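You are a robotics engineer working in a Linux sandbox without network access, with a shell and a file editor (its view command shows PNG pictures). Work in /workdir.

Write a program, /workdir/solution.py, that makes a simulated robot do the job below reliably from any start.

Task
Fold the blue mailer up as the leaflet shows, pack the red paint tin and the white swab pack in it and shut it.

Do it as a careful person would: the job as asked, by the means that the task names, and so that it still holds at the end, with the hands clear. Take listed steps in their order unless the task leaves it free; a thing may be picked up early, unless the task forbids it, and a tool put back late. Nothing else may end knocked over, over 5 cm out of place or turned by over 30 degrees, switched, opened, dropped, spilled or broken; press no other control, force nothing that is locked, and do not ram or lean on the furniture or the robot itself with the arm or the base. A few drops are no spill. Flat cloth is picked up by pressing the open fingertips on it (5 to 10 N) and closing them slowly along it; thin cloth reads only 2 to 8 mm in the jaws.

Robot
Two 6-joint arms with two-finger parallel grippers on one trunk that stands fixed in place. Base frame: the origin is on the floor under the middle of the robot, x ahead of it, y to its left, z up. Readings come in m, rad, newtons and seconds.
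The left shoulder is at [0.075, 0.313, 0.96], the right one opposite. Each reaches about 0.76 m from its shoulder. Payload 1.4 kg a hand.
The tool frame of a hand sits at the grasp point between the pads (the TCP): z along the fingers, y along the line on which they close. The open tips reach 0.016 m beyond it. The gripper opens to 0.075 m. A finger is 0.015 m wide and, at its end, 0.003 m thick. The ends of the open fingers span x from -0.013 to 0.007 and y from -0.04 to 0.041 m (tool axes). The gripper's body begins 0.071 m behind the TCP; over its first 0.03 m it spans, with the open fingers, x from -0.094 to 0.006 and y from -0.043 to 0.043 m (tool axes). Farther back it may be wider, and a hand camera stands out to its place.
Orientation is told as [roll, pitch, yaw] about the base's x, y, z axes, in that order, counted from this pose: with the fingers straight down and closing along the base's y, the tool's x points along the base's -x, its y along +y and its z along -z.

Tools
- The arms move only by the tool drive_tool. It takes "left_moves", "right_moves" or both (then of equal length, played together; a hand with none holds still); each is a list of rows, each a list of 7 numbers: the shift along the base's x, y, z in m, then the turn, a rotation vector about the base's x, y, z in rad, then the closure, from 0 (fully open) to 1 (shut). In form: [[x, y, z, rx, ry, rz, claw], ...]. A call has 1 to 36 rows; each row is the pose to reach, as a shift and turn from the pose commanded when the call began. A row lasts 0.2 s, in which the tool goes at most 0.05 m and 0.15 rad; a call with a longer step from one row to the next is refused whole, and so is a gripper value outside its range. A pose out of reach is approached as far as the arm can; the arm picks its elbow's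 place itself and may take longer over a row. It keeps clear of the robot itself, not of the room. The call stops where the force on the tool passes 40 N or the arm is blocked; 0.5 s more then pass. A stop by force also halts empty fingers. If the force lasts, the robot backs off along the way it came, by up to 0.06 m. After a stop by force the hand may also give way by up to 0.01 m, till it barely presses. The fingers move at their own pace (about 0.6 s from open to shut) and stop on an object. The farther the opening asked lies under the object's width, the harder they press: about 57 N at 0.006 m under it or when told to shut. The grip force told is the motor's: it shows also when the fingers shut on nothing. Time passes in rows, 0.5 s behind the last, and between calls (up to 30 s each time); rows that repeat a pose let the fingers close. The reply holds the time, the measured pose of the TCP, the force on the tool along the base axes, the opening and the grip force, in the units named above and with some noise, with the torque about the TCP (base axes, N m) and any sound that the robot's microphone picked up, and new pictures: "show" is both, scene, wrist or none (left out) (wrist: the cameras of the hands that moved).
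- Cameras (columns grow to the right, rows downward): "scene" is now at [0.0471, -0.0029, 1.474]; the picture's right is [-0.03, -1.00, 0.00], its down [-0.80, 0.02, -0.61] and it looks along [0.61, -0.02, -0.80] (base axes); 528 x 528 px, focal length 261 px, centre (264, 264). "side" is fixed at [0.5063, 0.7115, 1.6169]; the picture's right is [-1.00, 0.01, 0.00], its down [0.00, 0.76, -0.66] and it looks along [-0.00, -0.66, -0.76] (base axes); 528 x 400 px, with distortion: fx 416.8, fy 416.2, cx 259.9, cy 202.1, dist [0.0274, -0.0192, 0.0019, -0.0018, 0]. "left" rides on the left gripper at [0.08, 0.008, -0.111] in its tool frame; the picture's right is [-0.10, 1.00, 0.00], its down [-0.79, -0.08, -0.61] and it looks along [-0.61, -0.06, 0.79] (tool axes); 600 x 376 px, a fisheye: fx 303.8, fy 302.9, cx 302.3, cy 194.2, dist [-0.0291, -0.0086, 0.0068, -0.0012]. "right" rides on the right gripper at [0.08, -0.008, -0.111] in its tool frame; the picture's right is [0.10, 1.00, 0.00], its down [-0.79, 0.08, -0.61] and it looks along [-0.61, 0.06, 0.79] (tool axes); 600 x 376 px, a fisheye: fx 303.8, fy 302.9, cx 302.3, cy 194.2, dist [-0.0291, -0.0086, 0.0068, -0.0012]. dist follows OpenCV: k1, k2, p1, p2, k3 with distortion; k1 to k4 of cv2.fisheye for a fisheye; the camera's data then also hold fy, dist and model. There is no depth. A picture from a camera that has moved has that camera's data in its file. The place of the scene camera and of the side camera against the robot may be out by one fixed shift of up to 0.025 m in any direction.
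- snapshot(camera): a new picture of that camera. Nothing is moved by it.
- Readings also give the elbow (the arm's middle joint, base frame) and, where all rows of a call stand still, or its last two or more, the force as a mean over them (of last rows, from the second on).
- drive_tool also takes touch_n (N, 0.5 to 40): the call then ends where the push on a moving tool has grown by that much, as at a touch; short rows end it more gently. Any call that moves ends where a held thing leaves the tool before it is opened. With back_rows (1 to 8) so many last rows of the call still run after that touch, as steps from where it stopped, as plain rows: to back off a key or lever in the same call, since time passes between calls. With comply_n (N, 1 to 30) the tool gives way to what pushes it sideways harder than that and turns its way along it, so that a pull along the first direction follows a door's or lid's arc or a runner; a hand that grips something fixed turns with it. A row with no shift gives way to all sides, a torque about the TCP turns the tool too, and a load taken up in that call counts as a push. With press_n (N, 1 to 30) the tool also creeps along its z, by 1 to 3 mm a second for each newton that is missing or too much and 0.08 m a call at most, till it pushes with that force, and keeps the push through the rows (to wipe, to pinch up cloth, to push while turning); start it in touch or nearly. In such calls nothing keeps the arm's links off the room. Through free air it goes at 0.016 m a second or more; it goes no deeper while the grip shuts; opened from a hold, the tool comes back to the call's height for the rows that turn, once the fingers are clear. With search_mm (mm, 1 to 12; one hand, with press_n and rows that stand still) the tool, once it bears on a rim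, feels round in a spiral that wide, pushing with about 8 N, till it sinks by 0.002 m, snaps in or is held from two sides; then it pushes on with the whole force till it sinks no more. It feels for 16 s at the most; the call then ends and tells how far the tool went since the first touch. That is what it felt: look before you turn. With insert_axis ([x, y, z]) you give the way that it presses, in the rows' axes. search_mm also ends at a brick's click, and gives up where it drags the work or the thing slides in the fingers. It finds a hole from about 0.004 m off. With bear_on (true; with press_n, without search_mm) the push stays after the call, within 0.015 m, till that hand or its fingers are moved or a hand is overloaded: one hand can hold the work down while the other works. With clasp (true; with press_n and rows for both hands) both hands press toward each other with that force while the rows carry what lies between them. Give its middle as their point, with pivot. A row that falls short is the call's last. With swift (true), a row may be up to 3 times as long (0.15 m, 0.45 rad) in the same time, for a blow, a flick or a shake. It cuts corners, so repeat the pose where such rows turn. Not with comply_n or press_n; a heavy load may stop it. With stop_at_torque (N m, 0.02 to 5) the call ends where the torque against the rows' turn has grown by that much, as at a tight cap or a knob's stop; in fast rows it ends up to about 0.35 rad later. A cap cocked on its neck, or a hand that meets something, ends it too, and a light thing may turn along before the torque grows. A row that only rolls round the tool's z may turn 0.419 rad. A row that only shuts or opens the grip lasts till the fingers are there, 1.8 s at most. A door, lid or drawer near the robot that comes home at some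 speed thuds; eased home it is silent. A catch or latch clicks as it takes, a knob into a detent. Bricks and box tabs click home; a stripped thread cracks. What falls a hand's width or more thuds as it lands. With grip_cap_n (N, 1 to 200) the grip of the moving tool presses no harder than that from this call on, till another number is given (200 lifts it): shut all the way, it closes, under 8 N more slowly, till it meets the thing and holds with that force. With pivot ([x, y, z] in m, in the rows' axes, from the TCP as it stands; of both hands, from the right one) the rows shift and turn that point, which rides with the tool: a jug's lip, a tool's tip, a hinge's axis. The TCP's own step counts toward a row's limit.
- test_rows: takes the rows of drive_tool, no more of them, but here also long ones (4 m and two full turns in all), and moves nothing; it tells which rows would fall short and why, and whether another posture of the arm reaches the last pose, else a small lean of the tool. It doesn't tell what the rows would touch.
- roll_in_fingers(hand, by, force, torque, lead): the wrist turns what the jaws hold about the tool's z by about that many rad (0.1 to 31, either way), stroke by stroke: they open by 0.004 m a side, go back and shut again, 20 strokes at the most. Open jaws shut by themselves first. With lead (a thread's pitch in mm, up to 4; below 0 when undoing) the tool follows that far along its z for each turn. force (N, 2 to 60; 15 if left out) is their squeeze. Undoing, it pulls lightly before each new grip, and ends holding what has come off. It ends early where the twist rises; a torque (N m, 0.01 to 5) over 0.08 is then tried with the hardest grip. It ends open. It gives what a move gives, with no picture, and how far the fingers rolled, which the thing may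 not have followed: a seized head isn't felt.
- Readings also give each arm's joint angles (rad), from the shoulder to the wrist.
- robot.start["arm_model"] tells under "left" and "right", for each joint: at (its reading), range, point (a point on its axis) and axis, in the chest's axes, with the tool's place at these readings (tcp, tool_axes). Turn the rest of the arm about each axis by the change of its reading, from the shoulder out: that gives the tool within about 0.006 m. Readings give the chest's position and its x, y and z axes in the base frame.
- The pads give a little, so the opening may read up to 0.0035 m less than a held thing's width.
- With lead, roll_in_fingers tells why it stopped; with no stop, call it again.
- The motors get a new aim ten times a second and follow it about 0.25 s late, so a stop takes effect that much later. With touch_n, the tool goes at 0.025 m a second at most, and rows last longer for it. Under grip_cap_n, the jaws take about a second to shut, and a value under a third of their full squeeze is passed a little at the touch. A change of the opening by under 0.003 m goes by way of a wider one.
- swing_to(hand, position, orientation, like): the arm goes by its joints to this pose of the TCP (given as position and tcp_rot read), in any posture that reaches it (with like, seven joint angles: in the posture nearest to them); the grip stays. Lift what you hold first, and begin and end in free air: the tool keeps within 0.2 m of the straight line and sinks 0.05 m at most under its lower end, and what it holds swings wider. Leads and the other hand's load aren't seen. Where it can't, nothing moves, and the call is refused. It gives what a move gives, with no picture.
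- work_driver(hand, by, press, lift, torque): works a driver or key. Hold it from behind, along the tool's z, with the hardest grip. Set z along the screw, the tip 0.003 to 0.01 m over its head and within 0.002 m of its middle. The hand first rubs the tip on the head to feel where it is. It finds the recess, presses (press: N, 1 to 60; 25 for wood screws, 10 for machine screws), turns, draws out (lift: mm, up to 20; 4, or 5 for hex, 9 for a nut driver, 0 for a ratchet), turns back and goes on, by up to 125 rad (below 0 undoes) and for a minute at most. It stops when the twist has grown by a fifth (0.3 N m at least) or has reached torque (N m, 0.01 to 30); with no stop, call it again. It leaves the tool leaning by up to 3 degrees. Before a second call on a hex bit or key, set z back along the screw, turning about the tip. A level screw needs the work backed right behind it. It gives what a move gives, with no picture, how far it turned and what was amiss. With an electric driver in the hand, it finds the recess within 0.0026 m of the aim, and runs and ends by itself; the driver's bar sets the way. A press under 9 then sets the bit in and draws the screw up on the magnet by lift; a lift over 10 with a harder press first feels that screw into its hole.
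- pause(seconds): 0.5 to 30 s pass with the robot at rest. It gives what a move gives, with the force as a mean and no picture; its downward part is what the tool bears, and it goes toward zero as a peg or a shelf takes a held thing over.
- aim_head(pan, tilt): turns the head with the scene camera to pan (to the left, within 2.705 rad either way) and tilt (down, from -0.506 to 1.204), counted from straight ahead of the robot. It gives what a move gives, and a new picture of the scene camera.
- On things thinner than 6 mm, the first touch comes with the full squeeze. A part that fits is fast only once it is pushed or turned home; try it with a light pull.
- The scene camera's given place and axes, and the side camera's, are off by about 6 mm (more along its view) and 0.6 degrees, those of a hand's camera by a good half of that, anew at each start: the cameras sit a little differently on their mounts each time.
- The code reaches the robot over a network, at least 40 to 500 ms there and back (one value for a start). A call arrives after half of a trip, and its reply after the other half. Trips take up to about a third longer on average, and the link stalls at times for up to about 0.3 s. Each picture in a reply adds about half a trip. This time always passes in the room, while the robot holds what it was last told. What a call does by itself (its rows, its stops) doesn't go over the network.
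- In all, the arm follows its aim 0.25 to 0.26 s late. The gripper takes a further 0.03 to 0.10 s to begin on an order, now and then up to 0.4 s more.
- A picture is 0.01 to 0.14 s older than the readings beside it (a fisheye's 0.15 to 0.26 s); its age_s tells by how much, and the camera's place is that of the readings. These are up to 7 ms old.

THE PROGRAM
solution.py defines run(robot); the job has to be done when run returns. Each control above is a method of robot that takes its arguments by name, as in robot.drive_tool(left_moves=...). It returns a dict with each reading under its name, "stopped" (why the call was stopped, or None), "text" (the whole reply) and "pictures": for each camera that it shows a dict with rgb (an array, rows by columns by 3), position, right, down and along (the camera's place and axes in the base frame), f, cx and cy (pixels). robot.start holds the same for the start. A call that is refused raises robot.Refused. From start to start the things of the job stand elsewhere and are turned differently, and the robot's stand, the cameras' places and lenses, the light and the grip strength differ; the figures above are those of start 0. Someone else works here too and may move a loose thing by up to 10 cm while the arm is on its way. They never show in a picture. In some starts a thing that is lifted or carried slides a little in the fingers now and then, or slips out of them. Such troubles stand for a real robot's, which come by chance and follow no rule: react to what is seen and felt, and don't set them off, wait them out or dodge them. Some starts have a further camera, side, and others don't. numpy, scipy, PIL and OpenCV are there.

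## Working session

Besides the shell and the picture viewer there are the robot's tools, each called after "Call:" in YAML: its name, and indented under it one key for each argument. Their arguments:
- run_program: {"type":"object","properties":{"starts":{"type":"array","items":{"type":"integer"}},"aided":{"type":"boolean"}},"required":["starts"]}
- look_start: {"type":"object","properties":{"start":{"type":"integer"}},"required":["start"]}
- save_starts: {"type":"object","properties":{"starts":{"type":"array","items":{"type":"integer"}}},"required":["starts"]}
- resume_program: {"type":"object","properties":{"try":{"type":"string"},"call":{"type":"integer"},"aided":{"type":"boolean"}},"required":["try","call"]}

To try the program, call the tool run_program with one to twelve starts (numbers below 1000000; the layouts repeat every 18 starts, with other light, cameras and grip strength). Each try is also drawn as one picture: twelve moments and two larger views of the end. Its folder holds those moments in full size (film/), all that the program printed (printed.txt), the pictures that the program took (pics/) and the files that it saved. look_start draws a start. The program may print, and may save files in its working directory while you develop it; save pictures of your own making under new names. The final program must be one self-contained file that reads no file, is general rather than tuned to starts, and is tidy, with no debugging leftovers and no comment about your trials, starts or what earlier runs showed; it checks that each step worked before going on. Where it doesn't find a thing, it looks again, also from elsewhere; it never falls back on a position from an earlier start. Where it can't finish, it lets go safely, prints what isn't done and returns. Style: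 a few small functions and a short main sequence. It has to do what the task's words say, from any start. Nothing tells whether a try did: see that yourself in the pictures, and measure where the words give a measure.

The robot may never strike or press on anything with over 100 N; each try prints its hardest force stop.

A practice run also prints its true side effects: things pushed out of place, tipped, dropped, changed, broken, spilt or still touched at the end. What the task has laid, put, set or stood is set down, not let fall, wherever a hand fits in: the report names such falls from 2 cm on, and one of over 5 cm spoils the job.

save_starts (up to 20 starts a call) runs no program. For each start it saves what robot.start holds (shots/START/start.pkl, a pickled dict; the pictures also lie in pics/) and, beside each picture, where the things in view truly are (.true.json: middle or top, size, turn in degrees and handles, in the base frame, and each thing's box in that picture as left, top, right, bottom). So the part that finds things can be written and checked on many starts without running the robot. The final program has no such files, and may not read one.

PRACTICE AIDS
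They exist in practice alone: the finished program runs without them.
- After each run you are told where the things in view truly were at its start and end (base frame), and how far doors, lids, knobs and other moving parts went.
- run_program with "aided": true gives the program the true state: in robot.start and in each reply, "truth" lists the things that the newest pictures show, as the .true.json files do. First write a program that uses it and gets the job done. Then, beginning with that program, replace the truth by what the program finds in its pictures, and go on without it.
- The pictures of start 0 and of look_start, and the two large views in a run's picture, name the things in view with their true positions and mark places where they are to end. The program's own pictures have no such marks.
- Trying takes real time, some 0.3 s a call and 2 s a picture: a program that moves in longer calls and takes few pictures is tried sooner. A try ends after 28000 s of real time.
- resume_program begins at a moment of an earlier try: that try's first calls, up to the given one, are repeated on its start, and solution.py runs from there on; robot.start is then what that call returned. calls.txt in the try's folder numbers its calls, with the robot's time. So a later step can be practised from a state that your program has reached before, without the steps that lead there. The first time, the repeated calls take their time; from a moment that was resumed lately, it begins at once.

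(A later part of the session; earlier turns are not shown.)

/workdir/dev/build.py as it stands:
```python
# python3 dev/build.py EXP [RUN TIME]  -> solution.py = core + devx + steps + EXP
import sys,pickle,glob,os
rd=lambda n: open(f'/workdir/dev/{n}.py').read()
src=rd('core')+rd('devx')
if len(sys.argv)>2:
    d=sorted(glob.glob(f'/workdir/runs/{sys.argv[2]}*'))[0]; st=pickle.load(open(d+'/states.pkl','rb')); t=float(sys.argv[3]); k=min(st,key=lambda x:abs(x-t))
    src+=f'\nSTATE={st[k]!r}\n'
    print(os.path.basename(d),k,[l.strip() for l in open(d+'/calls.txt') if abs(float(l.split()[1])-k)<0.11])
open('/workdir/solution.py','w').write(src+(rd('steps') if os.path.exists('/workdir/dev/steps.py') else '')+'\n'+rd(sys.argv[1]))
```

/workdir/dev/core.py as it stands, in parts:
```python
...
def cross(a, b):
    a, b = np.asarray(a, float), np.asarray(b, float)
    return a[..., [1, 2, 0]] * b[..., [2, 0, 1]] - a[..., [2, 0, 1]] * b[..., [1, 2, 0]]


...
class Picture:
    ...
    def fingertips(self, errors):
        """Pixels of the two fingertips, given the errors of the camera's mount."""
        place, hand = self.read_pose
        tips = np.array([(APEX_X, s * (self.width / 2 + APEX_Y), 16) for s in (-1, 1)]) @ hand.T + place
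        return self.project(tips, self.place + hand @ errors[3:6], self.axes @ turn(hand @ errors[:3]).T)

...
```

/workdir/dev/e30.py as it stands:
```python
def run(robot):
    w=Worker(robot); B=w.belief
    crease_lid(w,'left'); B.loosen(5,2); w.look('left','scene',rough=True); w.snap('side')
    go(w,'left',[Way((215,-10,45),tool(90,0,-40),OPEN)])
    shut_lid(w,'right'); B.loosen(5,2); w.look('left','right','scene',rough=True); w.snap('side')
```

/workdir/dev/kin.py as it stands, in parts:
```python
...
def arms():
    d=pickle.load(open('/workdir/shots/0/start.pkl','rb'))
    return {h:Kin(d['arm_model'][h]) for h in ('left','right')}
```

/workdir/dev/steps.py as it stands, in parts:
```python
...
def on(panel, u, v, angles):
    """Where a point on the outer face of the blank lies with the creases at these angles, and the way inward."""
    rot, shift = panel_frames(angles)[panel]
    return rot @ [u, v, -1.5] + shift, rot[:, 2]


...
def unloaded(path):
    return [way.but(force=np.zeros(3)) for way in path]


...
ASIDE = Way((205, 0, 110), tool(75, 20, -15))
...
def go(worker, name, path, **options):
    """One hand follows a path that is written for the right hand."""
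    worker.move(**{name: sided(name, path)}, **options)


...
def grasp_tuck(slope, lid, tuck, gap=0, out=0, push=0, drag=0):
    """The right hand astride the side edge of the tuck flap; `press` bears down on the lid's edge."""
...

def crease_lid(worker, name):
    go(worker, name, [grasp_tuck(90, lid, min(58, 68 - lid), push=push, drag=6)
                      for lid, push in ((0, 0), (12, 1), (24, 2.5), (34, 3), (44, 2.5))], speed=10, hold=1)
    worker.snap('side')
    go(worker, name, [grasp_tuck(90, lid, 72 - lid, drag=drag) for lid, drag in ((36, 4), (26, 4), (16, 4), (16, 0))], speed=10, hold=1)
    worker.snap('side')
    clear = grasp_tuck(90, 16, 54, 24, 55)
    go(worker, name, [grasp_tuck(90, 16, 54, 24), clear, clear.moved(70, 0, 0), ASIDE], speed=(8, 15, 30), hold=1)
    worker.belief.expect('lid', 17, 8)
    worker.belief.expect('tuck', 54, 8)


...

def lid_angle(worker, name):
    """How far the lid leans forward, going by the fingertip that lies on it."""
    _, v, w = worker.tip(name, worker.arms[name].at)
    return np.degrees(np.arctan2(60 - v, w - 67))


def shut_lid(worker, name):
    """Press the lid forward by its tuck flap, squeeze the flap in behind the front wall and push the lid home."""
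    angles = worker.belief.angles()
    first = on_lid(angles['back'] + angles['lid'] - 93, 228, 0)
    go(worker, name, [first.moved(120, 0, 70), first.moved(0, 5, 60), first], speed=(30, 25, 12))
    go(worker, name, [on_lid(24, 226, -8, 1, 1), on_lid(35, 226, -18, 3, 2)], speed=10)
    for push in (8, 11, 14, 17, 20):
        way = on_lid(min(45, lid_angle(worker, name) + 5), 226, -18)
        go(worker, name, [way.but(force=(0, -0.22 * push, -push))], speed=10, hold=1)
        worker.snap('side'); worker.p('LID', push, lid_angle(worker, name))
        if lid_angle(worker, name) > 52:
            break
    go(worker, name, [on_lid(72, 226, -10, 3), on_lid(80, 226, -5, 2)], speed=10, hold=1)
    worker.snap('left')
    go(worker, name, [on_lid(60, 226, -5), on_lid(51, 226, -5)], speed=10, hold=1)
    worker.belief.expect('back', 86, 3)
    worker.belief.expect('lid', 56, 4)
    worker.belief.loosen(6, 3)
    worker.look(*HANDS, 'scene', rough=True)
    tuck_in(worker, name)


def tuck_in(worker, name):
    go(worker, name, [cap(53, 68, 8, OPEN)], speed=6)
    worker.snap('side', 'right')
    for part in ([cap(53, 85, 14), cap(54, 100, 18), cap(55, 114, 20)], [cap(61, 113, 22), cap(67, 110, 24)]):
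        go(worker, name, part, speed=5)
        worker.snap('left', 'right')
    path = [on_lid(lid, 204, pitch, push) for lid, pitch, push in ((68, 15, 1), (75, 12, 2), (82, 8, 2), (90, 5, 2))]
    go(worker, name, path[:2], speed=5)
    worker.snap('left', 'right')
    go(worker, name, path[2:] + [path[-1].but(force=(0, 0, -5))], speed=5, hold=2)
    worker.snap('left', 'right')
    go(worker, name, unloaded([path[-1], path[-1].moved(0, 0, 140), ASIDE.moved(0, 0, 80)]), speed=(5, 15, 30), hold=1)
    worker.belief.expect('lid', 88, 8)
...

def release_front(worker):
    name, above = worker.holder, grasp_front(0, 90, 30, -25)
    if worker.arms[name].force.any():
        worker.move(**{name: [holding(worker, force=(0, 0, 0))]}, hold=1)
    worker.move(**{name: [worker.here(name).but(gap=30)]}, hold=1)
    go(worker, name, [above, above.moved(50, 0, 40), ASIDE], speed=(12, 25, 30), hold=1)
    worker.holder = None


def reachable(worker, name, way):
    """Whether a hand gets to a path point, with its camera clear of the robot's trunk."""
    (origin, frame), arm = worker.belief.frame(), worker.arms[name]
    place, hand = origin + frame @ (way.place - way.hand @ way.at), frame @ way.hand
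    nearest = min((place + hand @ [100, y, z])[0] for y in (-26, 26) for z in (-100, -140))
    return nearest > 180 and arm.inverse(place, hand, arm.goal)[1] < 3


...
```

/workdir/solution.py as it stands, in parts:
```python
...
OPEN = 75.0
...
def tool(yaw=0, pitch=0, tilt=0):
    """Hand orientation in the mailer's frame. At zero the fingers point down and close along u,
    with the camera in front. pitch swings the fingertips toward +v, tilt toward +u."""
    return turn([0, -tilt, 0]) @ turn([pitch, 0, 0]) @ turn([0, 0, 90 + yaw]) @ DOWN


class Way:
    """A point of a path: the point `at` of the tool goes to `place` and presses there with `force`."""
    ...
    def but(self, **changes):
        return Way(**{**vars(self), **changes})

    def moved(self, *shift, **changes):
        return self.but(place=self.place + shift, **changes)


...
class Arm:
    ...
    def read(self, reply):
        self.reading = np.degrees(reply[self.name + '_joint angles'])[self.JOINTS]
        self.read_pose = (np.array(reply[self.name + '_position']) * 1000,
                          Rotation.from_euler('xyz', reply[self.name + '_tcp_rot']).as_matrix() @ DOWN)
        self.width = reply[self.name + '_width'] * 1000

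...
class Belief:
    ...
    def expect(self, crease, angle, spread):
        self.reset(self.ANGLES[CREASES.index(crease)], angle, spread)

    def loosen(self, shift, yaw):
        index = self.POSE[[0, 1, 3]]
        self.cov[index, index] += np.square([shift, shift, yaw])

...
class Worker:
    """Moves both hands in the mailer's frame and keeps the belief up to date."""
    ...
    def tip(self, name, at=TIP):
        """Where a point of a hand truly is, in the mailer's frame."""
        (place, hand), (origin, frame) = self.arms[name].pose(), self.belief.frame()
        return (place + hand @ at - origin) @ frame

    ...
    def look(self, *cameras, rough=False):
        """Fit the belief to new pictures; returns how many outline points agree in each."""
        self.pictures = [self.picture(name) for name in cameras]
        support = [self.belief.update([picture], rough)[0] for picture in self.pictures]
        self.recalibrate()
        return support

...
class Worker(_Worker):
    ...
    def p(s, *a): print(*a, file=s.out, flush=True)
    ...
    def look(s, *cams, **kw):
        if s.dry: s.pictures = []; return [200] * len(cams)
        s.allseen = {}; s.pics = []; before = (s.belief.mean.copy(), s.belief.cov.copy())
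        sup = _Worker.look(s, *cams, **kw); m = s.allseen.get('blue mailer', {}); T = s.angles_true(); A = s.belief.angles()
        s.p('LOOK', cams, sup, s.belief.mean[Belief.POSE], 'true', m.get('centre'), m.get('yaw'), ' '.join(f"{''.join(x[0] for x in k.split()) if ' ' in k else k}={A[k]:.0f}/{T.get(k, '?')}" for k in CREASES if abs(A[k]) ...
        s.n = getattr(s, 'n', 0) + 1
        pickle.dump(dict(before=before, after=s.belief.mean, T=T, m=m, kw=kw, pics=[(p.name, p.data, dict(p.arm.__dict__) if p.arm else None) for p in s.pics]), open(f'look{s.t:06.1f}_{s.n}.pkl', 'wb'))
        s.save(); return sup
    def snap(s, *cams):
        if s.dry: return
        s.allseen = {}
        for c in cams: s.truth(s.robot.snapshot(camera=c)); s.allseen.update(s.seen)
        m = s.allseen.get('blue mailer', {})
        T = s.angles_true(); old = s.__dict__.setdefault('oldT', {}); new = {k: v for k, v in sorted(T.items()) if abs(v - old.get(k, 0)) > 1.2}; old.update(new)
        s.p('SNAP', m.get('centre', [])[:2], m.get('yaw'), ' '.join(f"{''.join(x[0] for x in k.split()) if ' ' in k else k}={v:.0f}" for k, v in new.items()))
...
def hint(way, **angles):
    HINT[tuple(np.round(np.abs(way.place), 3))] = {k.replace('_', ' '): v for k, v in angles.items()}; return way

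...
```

View /workdir/pics/a.png

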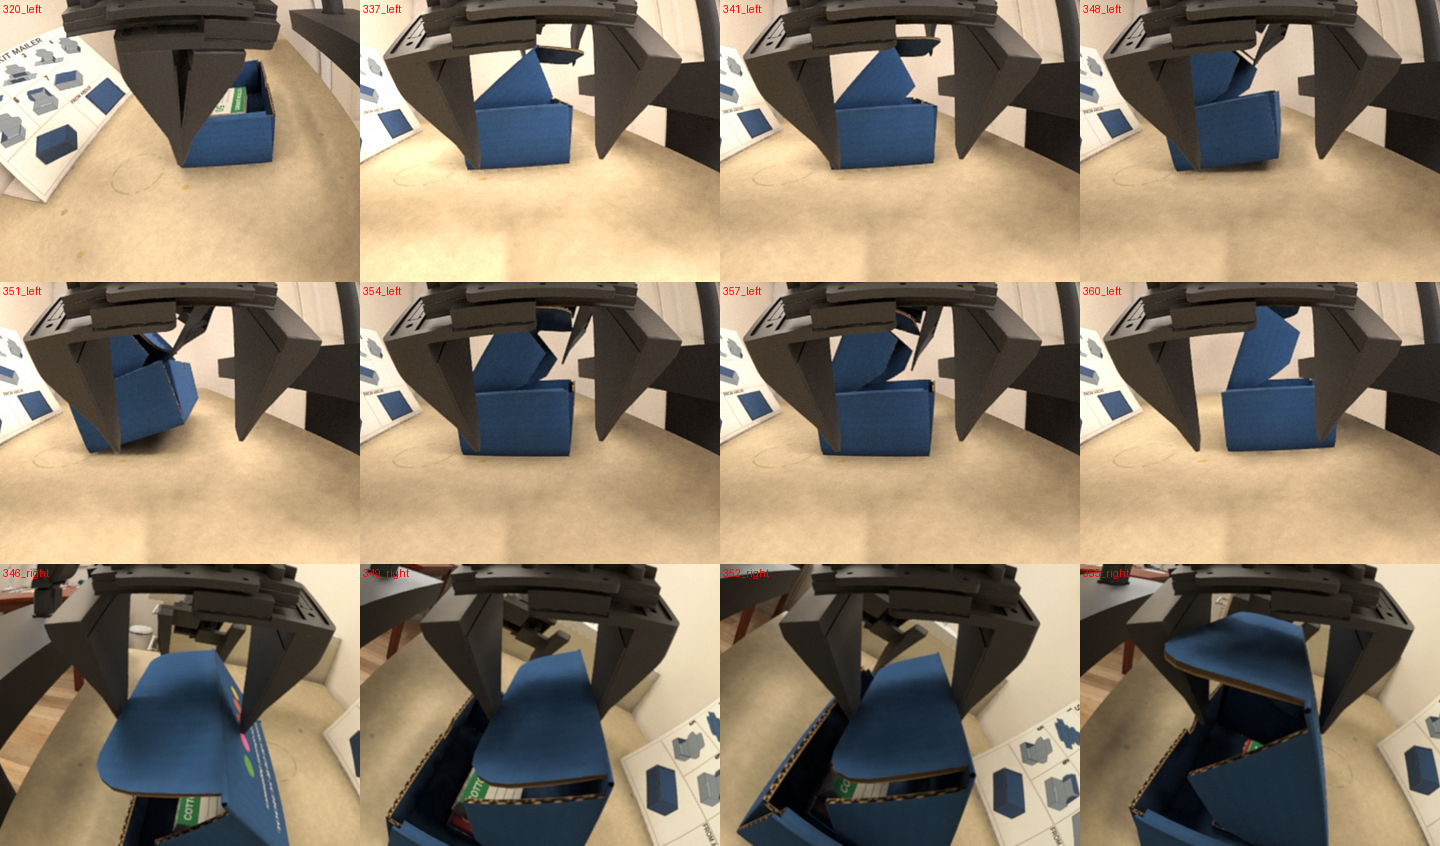

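```bash
cd /workdir
python3 - <<'E'
s=open('dev/steps.py').read()
a=s.index("def crease_lid(worker, name):"); b=s.index("def release_front(worker):")
s=s[:a]+'''def lid_angle(worker, name):
    """How far the lid leans forward, going by the point of the hand that lies on it."""
    _, v, w = worker.tip(name, worker.arms[name].at)
    return np.degrees(np.arctan2(60 - v, w - 67))


def crease_lid(worker, name):
    """Bear down on the pinched tuck flap until the lid's crease gives; then bring the flap round again."""
    def bearing(lid, push):
        return grasp_tuck(90, lid, min(58, 68 - lid)).but(force=(0, -0.12 * push, -push))

    go(worker, name, [bearing(0, 3), bearing(12, 6), bearing(24, 8), bearing(36, 9)], speed=10)
    for push in (9, 11, 13, 15, 18):
        go(worker, name, [bearing(46, push)], speed=10, hold=1)
        worker.snap('side'); worker.p('LID', push, lid_angle(worker, name))
        if lid_angle(worker, name) > 54:
            break
    go(worker, name, [bearing(72, 2)], speed=10, hold=1)
    worker.snap('side')
    go(worker, name, [grasp_tuck(88, lid, 72 - lid, drag=drag) for lid, drag in ((50, 2), (30, 3), (10, 3), (-5, 3), (14, 3), (14, 0))], speed=10, hold=1)
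    worker.snap('side')
    clear = grasp_tuck(88, 16, 54, 24, 55)
    go(worker, name, [grasp_tuck(88, 16, 54, 24), clear, clear.moved(70, 0, 0), ASIDE], speed=(8, 15, 30), hold=1)
    worker.belief.expect('back', 87, 3)
    worker.belief.expect('lid', 22, 10)
    worker.belief.expect('tuck', 54, 8)


def on_lid(lid, along, pitch, push=0, gap=0):
    """The right hand with its rear fingertip on the lid, which leans forward by this angle."""
    place, inward = on('lid', 8, along, {'back': 87, 'lid': lid + 3})
    return hint(Way(place, tool(90, pitch, -15), gap, push * inward, (0, -gap / 2, 16)), lid=lid)


def cap(lid, tuck):
    """The right hand over the lid's front edge: its rear fingertip on the lid, the other on the tuck flap."""
    angles = {'back': 87, 'lid': lid + 3, 'tuck': tuck}
    _, v, w = on('lid', 8, 210, angles)[0] - on('tuck', 8, 274, angles)[0]
    return hint(on_lid(lid, 210, np.degrees(np.arctan2(w, v)), 0, np.hypot(v, w)), lid=lid, tuck=tuck)


def lean_lid(worker, name):
    """Push the softened lid forward with the shut hand, so that it rests half shut."""
    angles = worker.belief.angles()
    first = on_lid(angles['back'] + angles['lid'] - 100, 218, -10)
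    go(worker, name, [first.moved(120, 10, 60), first.moved(0, 10, 50), first], speed=(30, 25, 12))
    path = [on_lid(lid, 218, pitch, 1) for lid, pitch in ((30, -8), (45, -4), (60, 0), (75, 0))]
    go(worker, name, path, speed=12)
    worker.snap('side')
    go(worker, name, unloaded([path[2], path[1], path[1].moved(0, 10, 45)]), speed=15, hold=1)
    worker.belief.expect('lid', 46, 6)


def shut_lid(worker, name):
    """Squeeze the tuck flap round, lead it in behind the front wall and push the lid home."""
    angles = worker.belief.angles()
    lid = angles['back'] + angles['lid'] - 90
    first = cap(lid, angles['tuck'])
    go(worker, name, [first.moved(0, 0, 45), first.moved(0, 0, 10), cap(lid + 4, angles['tuck'] + 6)], speed=(20, 15, 6))
    worker.snap('left', 'right')
    for part in ([cap(52, 80), cap(54, 100), cap(55, 116)], [cap(61, 115), cap(67, 112)]):
        go(worker, name, part, speed=5)
        worker.snap('left', 'right')
    path = [on_lid(lid, 210, pitch, push, 60) for lid, pitch, push in ((68, 20, 1), (75, 12, 2), (82, 5, 2), (92, 0, 2))]
    go(worker, name, path[:2], speed=5)
    worker.snap('left', 'right')
    go(worker, name, path[2:] + [path[-1].but(force=(0, 0, -4))], speed=5, hold=2)
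    worker.snap('left', 'right')
    go(worker, name, unloaded([path[-1], path[-1].moved(0, 0, 20), path[-1].moved(0, 0, 140), ASIDE.moved(0, 0, 80)]), speed=(5, 5, 15, 30), hold=1)
    worker.belief.expect('lid', 88, 8)
    worker.belief.expect('tuck', 90, 3)


'''+s[b:]
open('dev/steps.py','w').write(s)
open('dev/e30.py','w').write('''def run(robot):
    w=Worker(robot); B=w.belief
    crease_lid(w,'left'); B.loosen(12,4); w.look('left','scene',rough=True); w.snap('side')
    go(w,'left',[Way((235,-10,70),tool(90,0,-40),OPEN)])
    lean_lid(w,'right'); B.loosen(4,2); w.look('left','right','scene',rough=True)
    shut_lid(w,'right'); B.loosen(5,2); w.look('left','right','scene',rough=True); w.snap('side')
''')
E
python3 dev/build.py e30 063 551.3; python3 - <<'E'
import sys; sys.path.insert(0,'/workdir')
import solution as S, numpy as np
for a in ((43,57),(47,63),(52,80),(54,100),(55,116),(61,115),(67,112)):
    w=S.cap(*a); print(a,w.place,round(w.gap),round(np.degrees(np.arcsin(w.hand[1,2]))))
E
```

```text
063_start10 551.3 ['260 551.3 s drive_tool']
(43, 57) [  8.    4.8 130.3] 58 -16
(47, 63) [  8.    0.5 126.2] 56 -8
(52, 80) [  8.   -4.4 120.5] 51 6
(54, 100) [  8.   -6.3 118.2] 44 20
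(55, 116) [  8.   -7.2 117. ] 37 31
(61, 115) [  8.  -12.1 109.4] 37 36
(67, 112) [  8.  -16.2 101.4] 39 40
```

Call:
resume_program:
  try: "063_start10"
  call: 260
  aided: true

```text
start 10: the program ran to its end; ended at 632 s after 39 calls; force stops 0; side effects: none; picture: runs/070_start10/film.png
truly, at the start (base frame, m): blue mailer middle [0.344, -0.004, 0.741], turned -76.0 degrees; red paint tin middle [0.382, 0.308, 0.749], turned 156.0 degrees; blue mailer inside top [0.348, -0.003, 0.743], turned -76.0 degrees; white swab pack middle [0.27, -0.332, 0.75], turned -10.0 degrees; blue mailer right wall top middle [0.385, -0.166, 0.741], turned to 0.0 degrees (shut 90.0, open 0.0); blue mailer right inner wall middle [0.394, -0.2, 0.741], turned to 0.0 degrees (shut 90.0, open 0.0); blue mailer right outer wall middle [0.376, -0.131, 0.741], turned to -0.0 degrees (shut 90.0, open 0.0); blue mailer right front ear middle [0.287, -0.144, 0.741], turned to -0.0 degrees (shut 90.0, open 0.0); blue mailer right back ear middle [0.461, -0.1, 0.741], turned to 0.0 degrees (shut 90.0, open 0.0); blue mailer left front ear middle [0.227, 0.091, 0.741], turned to -0.0 degrees (shut 90.0, open 0.0); blue mailer left outer wall middle [0.312, 0.123, 0.741], turned to -0.0 degrees (shut 90.0, open 0.0); blue mailer left wall top middle [0.303, 0.157, 0.741], turned to 0.0 degrees (shut 90.0, open 0.0); blue mailer front wall middle [0.256, -0.027, 0.741], turned to 0.0 degrees (shut 90.0, open 0.0); blue mailer left inner wall middle [0.294, 0.192, 0.741], turned to 0.0 degrees (shut 90.0, open 0.0); blue mailer left back ear middle [0.402, 0.135, 0.741], turned to 0.0 degrees (shut 90.0, open 0.0); blue mailer back wall middle [0.433, 0.018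, 0.741], turned to -0.0 degrees (shut 90.0, open 0.0)
truly, at the end (base frame, m): blue mailer middle [0.442, 0.005, 0.741], turned -92.0 degrees; red paint tin middle [0.437, 0.008, 0.752], turned 87.0 degrees; white swab pack middle [0.434, -0.001, 0.772], turned 86.0 degrees; blue mailer left wall top middle [0.445, 0.1, 0.807], turned to 78.4 degrees (shut 90.0, open 0.0); blue mailer left outer wall middle [0.445, 0.103, 0.774], turned to 89.7 degrees (shut 90.0, open 0.0); blue mailer left front ear middle [0.408, 0.101, 0.775], turned to 89.5 degrees (shut 90.0, open 0.0); blue mailer left lid wing middle [0.44, 0.09, 0.819], turned to 93.9 degrees (shut 90.0, open 0.0); blue mailer left inner wall middle [0.444, 0.096, 0.776], turned to 100.9 degrees (shut 90.0, open 0.0); blue mailer right lid wing middle [0.435, -0.081, 0.819], turned to 94.2 degrees (shut 90.0, open 0.0); blue mailer right wall top middle [0.439, -0.091, 0.807], turned to 80.9 degrees (shut 90.0, open 0.0); blue mailer right outer wall middle [0.439, -0.094, 0.774], turned to 89.6 degrees (shut 90.0, open 0.0); blue mailer right front ear middle [0.403, -0.089, 0.775], turned to 89.5 degrees (shut 90.0, open 0.0); blue mailer right inner wall middle [0.439, -0.087, 0.776], turned to 98.4 degrees (shut 90.0, open 0.0); blue mailer tuck flap middle [0.379, 0.006, 0.884], turned to 6.4 degrees (shut 90.0, open 0.0); blue mailer lid middle [0.452, 0.004, 0.839], turned to 54.8 degrees (shut 90.0, open 0.0); blue mailer front wall middle [0.379, 0.006, 0.774], turned to 83.8 degrees (shut 90.0, open 0.0)
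truly, parts that move: blue mailer right wall top turns from 90 (shut) to 0 (open) degrees: 0 at the start, 0 to 81.1 on the way, 80.9 at the end; blue mailer right inner wall turns from 90 (shut) to 0 (open) degrees: 0 at the start, 0 to 98.4 on the way, 98.4 at the end; blue mailer right outer wall turns from 90 (shut) to 0 (open) degrees: -0 at the start, -0 to 89.6 on the way, 89.6 at the end; blue mailer right front ear turns from 90 (shut) to 0 (open) degrees: -0 at the start, -0 to 89.5 on the way, 89.5 at the end; blue mailer right back ear turns from 90 (shut) to 0 (open) degrees: 0 at the start, 0 to 0 on the way, 0 at the end; blue mailer left front ear turns from 90 (shut) to 0 (open) degrees: -0 at the start, -0 to 89.5 on the way, 89.5 at the end; blue mailer left outer wall turns from 90 (shut) to 0 (open) degrees: -0 at the start, -0 to 89.7 on the way, 89.7 at the end; blue mailer left wall top turns from 90 (shut) to 0 (open) degrees: 0 at the start, 0 to 78.7 on the way, 78.4 at the end
```

```bash
cd /workdir; cat $(ls -d runs/* | tail -1)/out.txt | cut -c1-170; python3 dev/mon.py last 4 0.75 left@-7: side@-1 right@-6:-2
```

```text
t=554.6 L -52,-15,156 e 4,-6,-2 F 1,1,-4 w2 MISS 1
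t=556.3 L -51,-43,121 e 6,-19,-21 F -1,-2,-1 w2 MISS 4
SNAP [0.377, -0.003] -92.0 back=91 base=3 front=84 lbe=90 lfe=90 li=101 lo=90 lt=78 lw=94 lid=68 rt=81 rw=94 tuck=-11
LID 9 62.23462235199194
t=559.2 L -50,-57,100 e 13,-6,5 F 2,1,-4 w2 MISS 10
SNAP [0.375, 0.002] -86.0 base=6 lid=81 rfe=90 tuck=-22
t=566.3 L -63,33,162 e -7,-4,-17 F 0,0,1 w2 MISS 6
SNAP [0.432, 0.004] -90.0 base=3 lid=40 tuck=22
t=572.0 L -207,-1,109 e -2,-1,-1 F 1,4,0 w0 MISS 3
LOOK ('left', 'scene') [70, 293] [437.3   6.3 740.9 -90.2] true [0.431, 0.004, 0.741] -90.0 front=87/84.2 back=88/? lid=38/40.3 tuck=54/8.8 lfe=77/89.5 lbe=92/? lw=95/93.
SNAP [0.431, 0.004] -90.0 base=0 ro=90 tuck=9
t=578.4 L -235,-10,71 e 0,0,1 F -1,2,0 w75
t=583.7 R 9,26,153 e 2,2,2 F -2,3,-1 w0 MISS 25
t=587.0 R 13,-28,89 e 5,0,-3 F 1,-4,-1 w0 MISS 7
SNAP [0.431, 0.004] -90.0 lid=76 ri=98
t=590.5 R 7,10,178 e 0,2,-1 F 1,-2,0 w0 MISS 6
LOOK ('left', 'right', 'scene') [115, 61, 288] [436.6   7.3 740.8 -89.6] true [0.431, 0.004, 0.741] -90.0 front=87/84.2 back=89/91.2 lid=48/45.9 tuck=15/8.3 lfe=77/89.5 l
t=600.8 R 10,1,129 e 3,-2,2 F -3,6,0 w64 MISS 20
SNAP [0.431, 0.004] -90.0 lid=57
t=606.6 R 10,-8,117 e 2,-1,0 F 2,-2,-1 w36
SNAP [0.44, 0.005] -91.0 lid=74
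t=610.3 R 10,-15,104 e 2,1,3 F 0,0,-2 w38
SNAP [0.441, 0.005] -91.0 lid=84
t=614.8 R 11,-26,81 e 3,-6,-9 F -4,4,0 w60
SNAP [0.441, 0.005] -92.0 lid=85 tuck=12
t=619.2 R 11,-27,71 e 3,-4,6 F -1,4,-9 w60
SNAP [0.441, 0.005] -92.0 lid=88 tuck=1
t=626.2 R 209,1,189 e 4,1,-1 F 1,-2,-1 w0
LOOK ('left', 'right', 'scene') [128, 95, 320] [446.5   7.2 740.6 -90.7] true [0.442, 0.005, 0.741] -92.0 front=87/83.8 back=89/? lid=58/54.8 tuck=89/6.4 lfe=77/89.5 lbe=
SNAP [0.442, 0.005] -92.0 lid=55 tuck=6
```

View /workdir/pics/a.png

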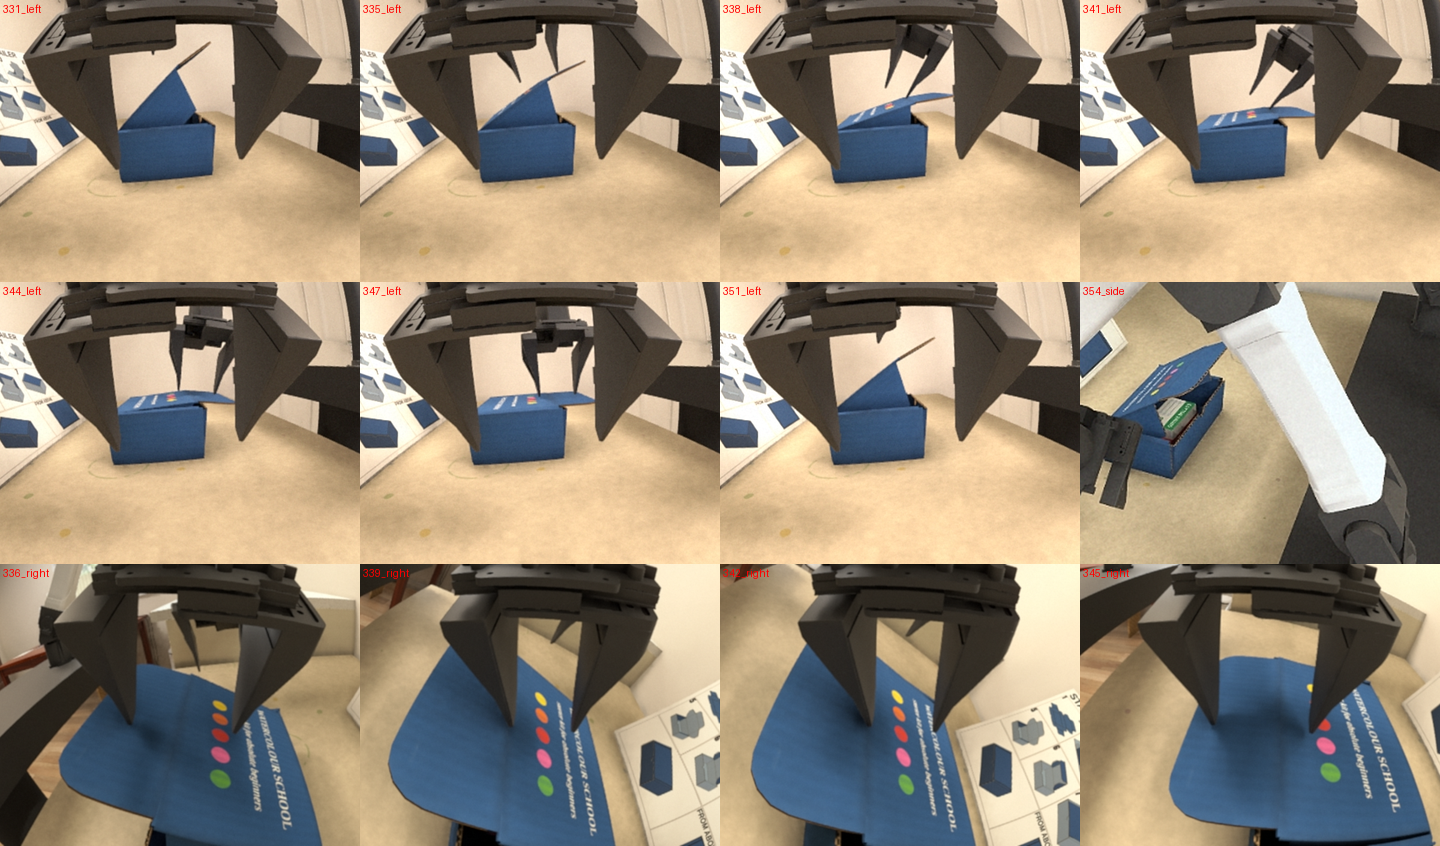

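```bash
cd /workdir
python3 - <<'E'
s=open('dev/steps.py').read()
a=s.index("def crease_lid(worker, name):"); b=s.index("def release_front(worker):")
s=s[:a]+'''def crease_lid(worker, name):
    """Bend the lid forward by the pinched tuck flap, so that it stays leaning."""
    go(worker, name, [grasp_tuck(90, lid, min(58, 68 - lid), push=push, drag=6)
                      for lid, push in ((0, 0), (12, 1), (24, 2.5), (34, 3), (44, 2.5))], speed=10, hold=1)
    worker.snap('side')
    go(worker, name, [grasp_tuck(90, lid, 72 - lid, drag=drag) for lid, drag in ((36, 4), (26, 4), (16, 4), (16, 0))], speed=10, hold=1)
    clear = grasp_tuck(90, 16, 54, 24, 55)
    go(worker, name, [grasp_tuck(90, 16, 54, 24), clear, clear.moved(70, 0, 0), ASIDE], speed=(8, 15, 30), hold=1)
    worker.belief.expect('lid', 15, 8)
    worker.belief.expect('tuck', 54, 8)


def on_lid(lid, pitch, gap, push=0, drag=0):
    """The right hand with its rear fingertip on the lid, which leans forward by this angle."""
    place, inward = on('lid', 8, 214, {'back': 90, 'lid': lid})
    force = push * inward + drag * cross([1, 0, 0], inward)
    return hint(Way(place, tool(90, pitch, -15), gap, force, (0, -gap / 2, 16)), lid=lid)


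def on_tuck(lid, tuck, gap):
    """The right hand with its front fingertip on the tuck flap."""
    place = on('tuck', 8, 273, {'back': 90, 'lid': lid, 'tuck': tuck})[0]
    return hint(Way(place, tool(90, 8, -15), gap, at=(0, gap / 2, 16)), lid=lid, tuck=tuck)


def wedge(lid, push=0, drag=0):
    """The right hand holding the lid and its sharply folded tuck flap between its fingertips."""
    return hint(on_lid(lid, lid - 19, 31, push, drag), lid=lid, tuck=116)


def shut_lid(worker, name):
    """Squeeze the tuck flap round, lead it in behind the front wall and push the lid home."""
    angles = worker.belief.angles()
    lid = angles['back'] + angles['lid'] - 90
    first = on_tuck(lid, angles['tuck'], 58)
    go(worker, name, [first.moved(120, 0, 60), first.moved(0, 0, 35), first], speed=(30, 25, 10))
    go(worker, name, [on_tuck(lid + 5, 75, 56), on_tuck(lid + 8, 95, 52), on_tuck(lid + 10, 112, 42), wedge(lid + 13)], speed=5, hold=1)
    worker.snap('left', 'right')
    for part in ([wedge(34, 2, 3), wedge(46, 3, 5)], [wedge(58, 2.5, 5)], [wedge(68, 1, 2)]):
        go(worker, name, part, speed=5, hold=1)
        worker.snap('left', 'right')
    path = [on_lid(lid, pitch, gap, push) for lid, pitch, gap, push in ((69, 30, 40, 1), (75, 12, 40, 2), (82, 8, 20, 2), (92, 8, 20, 2))]
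    go(worker, name, path[:2], speed=5)
    worker.snap('left', 'right')
    go(worker, name, path[2:] + [path[-1].but(force=(0, 0, -4))], speed=5, hold=2)
    worker.snap('left', 'right')
    go(worker, name, unloaded([path[-1], path[-1].moved(0, 0, 20), path[-1].moved(0, 0, 140), ASIDE.moved(0, 0, 80)]), speed=(5, 5, 15, 30), hold=1)
    worker.belief.expect('lid', 88, 8)
    worker.belief.expect('tuck', 90, 3)


'''+s[b:]
open('dev/steps.py','w').write(s)
open('dev/e30.py','w').write('''def run(robot):
    w=Worker(robot); B=w.belief
    crease_lid(w,'left'); B.loosen(5,2); w.look('left','scene',rough=True)
    go(w,'left',[Way((235,-10,70),tool(90,0,-40),OPEN)])
    shut_lid(w,'right'); B.loosen(5,2); w.look('left','right','scene',rough=True); w.snap('side')
''')
E
python3 dev/build.py e30 063 551.3
```

```text
063_start10 551.3 ['260 551.3 s drive_tool']
```

Call:
resume_program:
  try: "063_start10"
  call: 260
  aided: true

```text
start 10: the program ran to its end; ended at 613 s after 31 calls; force stops 0; side effects: none; picture: runs/071_start10/film.png
truly, at the start (base frame, m): blue mailer middle [0.344, -0.004, 0.741], turned -76.0 degrees; red paint tin middle [0.382, 0.308, 0.749], turned 156.0 degrees; blue mailer inside top [0.348, -0.003, 0.743], turned -76.0 degrees; white swab pack middle [0.27, -0.332, 0.75], turned -10.0 degrees; blue mailer right wall top middle [0.385, -0.166, 0.741], turned to 0.0 degrees (shut 90.0, open 0.0); blue mailer right inner wall middle [0.394, -0.2, 0.741], turned to 0.0 degrees (shut 90.0, open 0.0); blue mailer right outer wall middle [0.376, -0.131, 0.741], turned to -0.0 degrees (shut 90.0, open 0.0); blue mailer right front ear middle [0.287, -0.144, 0.741], turned to -0.0 degrees (shut 90.0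, open 0.0); blue mailer right back ear middle [0.461, -0.1, 0.741], turned to 0.0 degrees (shut 90.0, open 0.0); blue mailer left front ear middle [0.227, 0.091, 0.741], turned to -0.0 degrees (shut 90.0, open 0.0); blue mailer left outer wall middle [0.312, 0.123, 0.741], turned to -0.0 degrees (shut 90.0, open 0.0); blue mailer left wall top middle [0.303, 0.157, 0.741], turned to 0.0 degrees (shut 90.0, open 0.0); blue mailer front wall middle [0.256, -0.027, 0.741], turned to 0.0 degrees (shut 90.0, open 0.0); blue mailer left inner wall middle [0.294, 0.192, 0.741], turned to 0.0 degrees (shut 90.0, open 0.0); blue mailer left back ear middle [0.402, 0.135, 0.741], turned to 0.0 degrees (shut 90.0, open 0.0); blue mailer back wall middle [0.433, 0.018, 0.741], turned to -0.0 degrees (shut 90.0, open 0.0)
truly, at the end (base frame, m): blue mailer middle [0.391, -0.006, 0.741], turned -87.0 degrees; red paint tin middle [0.388, 0.002, 0.752], turned 91.0 degrees; white swab pack middle [0.385, -0.007, 0.772], turned 90.0 degrees; blue mailer left wall top middle [0.386, 0.089, 0.807], turned to 78.4 degrees (shut 90.0, open 0.0); blue mailer left outer wall middle [0.386, 0.093, 0.774], turned to 89.7 degrees (shut 90.0, open 0.0); blue mailer left front ear middle [0.349, 0.087, 0.776], turned to 89.7 degrees (shut 90.0, open 0.0); blue mailer left lid wing middle [0.383, 0.079, 0.821], turned to 93.9 degrees (shut 90.0, open 0.0); blue mailer left inner wall middle [0.386, 0.086, 0.776], turned to 100.8 degrees (shut 90.0, open 0.0); blue mailer right lid wing middle [0.392, -0.091, 0.82], turned to 94.3 degrees (shut 90.0, open 0.0); blue mailer right wall top middle [0.396, -0.101, 0.807], turned to 80.9 degrees (shut 90.0, open 0.0); blue mailer right front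 ear middle [0.359, -0.102, 0.776], turned to 89.9 degrees (shut 90.0, open 0.0); blue mailer right outer wall middle [0.396, -0.104, 0.774], turned to 89.6 degrees (shut 90.0, open 0.0); blue mailer tuck flap middle [0.326, -0.009, 0.871], turned to 38.2 degrees (shut 90.0, open 0.0); blue mailer lid middle [0.402, -0.005, 0.84], turned to 53.4 degrees (shut 90.0, open 0.0); blue mailer front wall middle [0.328, -0.009, 0.774], turned to 83.3 degrees (shut 90.0, open 0.0); mailer leaflet middle [0.744, -0.035, 0.873], turned -90.0 degrees
truly, parts that move: blue mailer right wall top turns from 90 (shut) to 0 (open) degrees: 0 at the start, 0 to 81.1 on the way, 80.9 at the end; blue mailer right inner wall turns from 90 (shut) to 0 (open) degrees: 0 at the start, 0 to 98.4 on the way, 98.4 at the end; blue mailer right outer wall turns from 90 (shut) to 0 (open) degrees: -0 at the start, -0 to 89.6 on the way, 89.6 at the end; blue mailer right front ear turns from 90 (shut) to 0 (open) degrees: -0 at the start, -0 to 89.9 on the way, 89.9 at the end; blue mailer right back ear turns from 90 (shut) to 0 (open) degrees: 0 at the start, 0 to 0 on the way, 0 at the end; blue mailer left front ear turns from 90 (shut) to 0 (open) degrees: -0 at the start, -0 to 89.7 on the way, 89.7 at the end; blue mailer left outer wall turns from 90 (shut) to 0 (open) degrees: -0 at the start, -0 to 89.7 on the way, 89.7 at the end; blue mailer left wall top turns from 90 (shut) to 0 (open) degrees: 0 at the start, 0 to 78.7 on the way, 78.4 at the end
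```

```bash
cd /workdir; cat $(ls -d runs/* | tail -1)/out.txt | cut -c1-170; python3 dev/mon.py last 4 0.75 left@-7: side@-1 right@-7:-3
```

```text
t=555.4 L -53,-19,161 e 3,3,15 F -1,-2,-3 w2 MISS 4
SNAP [0.368, -0.006] -89.0 back=91 front=84 lbe=90 lfe=90 li=101 lo=90 lt=78 lw=94 lid=36 rt=81 rw=94 tuck=29
t=559.6 L -57,28,181 e -2,1,4 F 1,1,0 w2 MISS 4
t=564.6 L -206,-1,109 e -1,-1,-1 F 1,3,0 w0 MISS 5
LOOK ('left', 'scene') [66, 320] [376.1  -2.8 740.9 -90.5] true [0.369, -0.004, 0.741] -91.0 front=87/? back=89/? lid=16/12.6 tuck=55/56.8 lfe=78/89.5 lbe=92/? lw=95/94.0
t=570.5 L -235,-10,69 e 0,0,-1 F -2,2,0 w75
t=574.8 R 10,0,196 e 2,1,5 F 2,-2,-3 w58
t=578.9 R 12,15,155 e 4,-4,8 F 1,-1,-5 w32
SNAP [0.379, -0.005] -88.0 lid=31 rfe=90 ri=98 ro=90 tuck=92
t=583.0 R 18,-13,110 e 10,-8,-20 F 2,-2,-2 w31
SNAP [0.39, -0.006] -86.0 lid=67 tuck=69
t=586.8 R 18,-20,100 e 10,-3,-15 F 0,0,-3 w31
SNAP [0.39, -0.006] -86.0 lid=74
t=590.1 R 18,-25,95 e 10,-1,-7 F -1,0,-3 w31
SNAP [0.391, -0.006] -87.0 lid=78
t=595.4 R 11,-28,87 e 3,-1,-5 F -1,1,-1 w40
SNAP [0.391, -0.005] -87.0 lid=80 tuck=57
t=599.9 R 10,-35,74 e 2,-4,10 F -1,2,-12 w20
SNAP [0.391, -0.006] -87.0 lid=87 tuck=19
t=606.8 R 208,1,191 e 3,1,0 F 0,-2,0 w0
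LOOK ('left', 'right', 'scene') [110, 74, 316] [396.1  -3.2 741.5 -87.7] true [0.391, -0.006, 0.741] -87.0 front=87/83.3 back=87/? lid=56/53.4 tuck=90/38.2 lfe=78/89.7 lb
SNAP [0.391, -0.006] -87.0 lid=53 tuck=38
```

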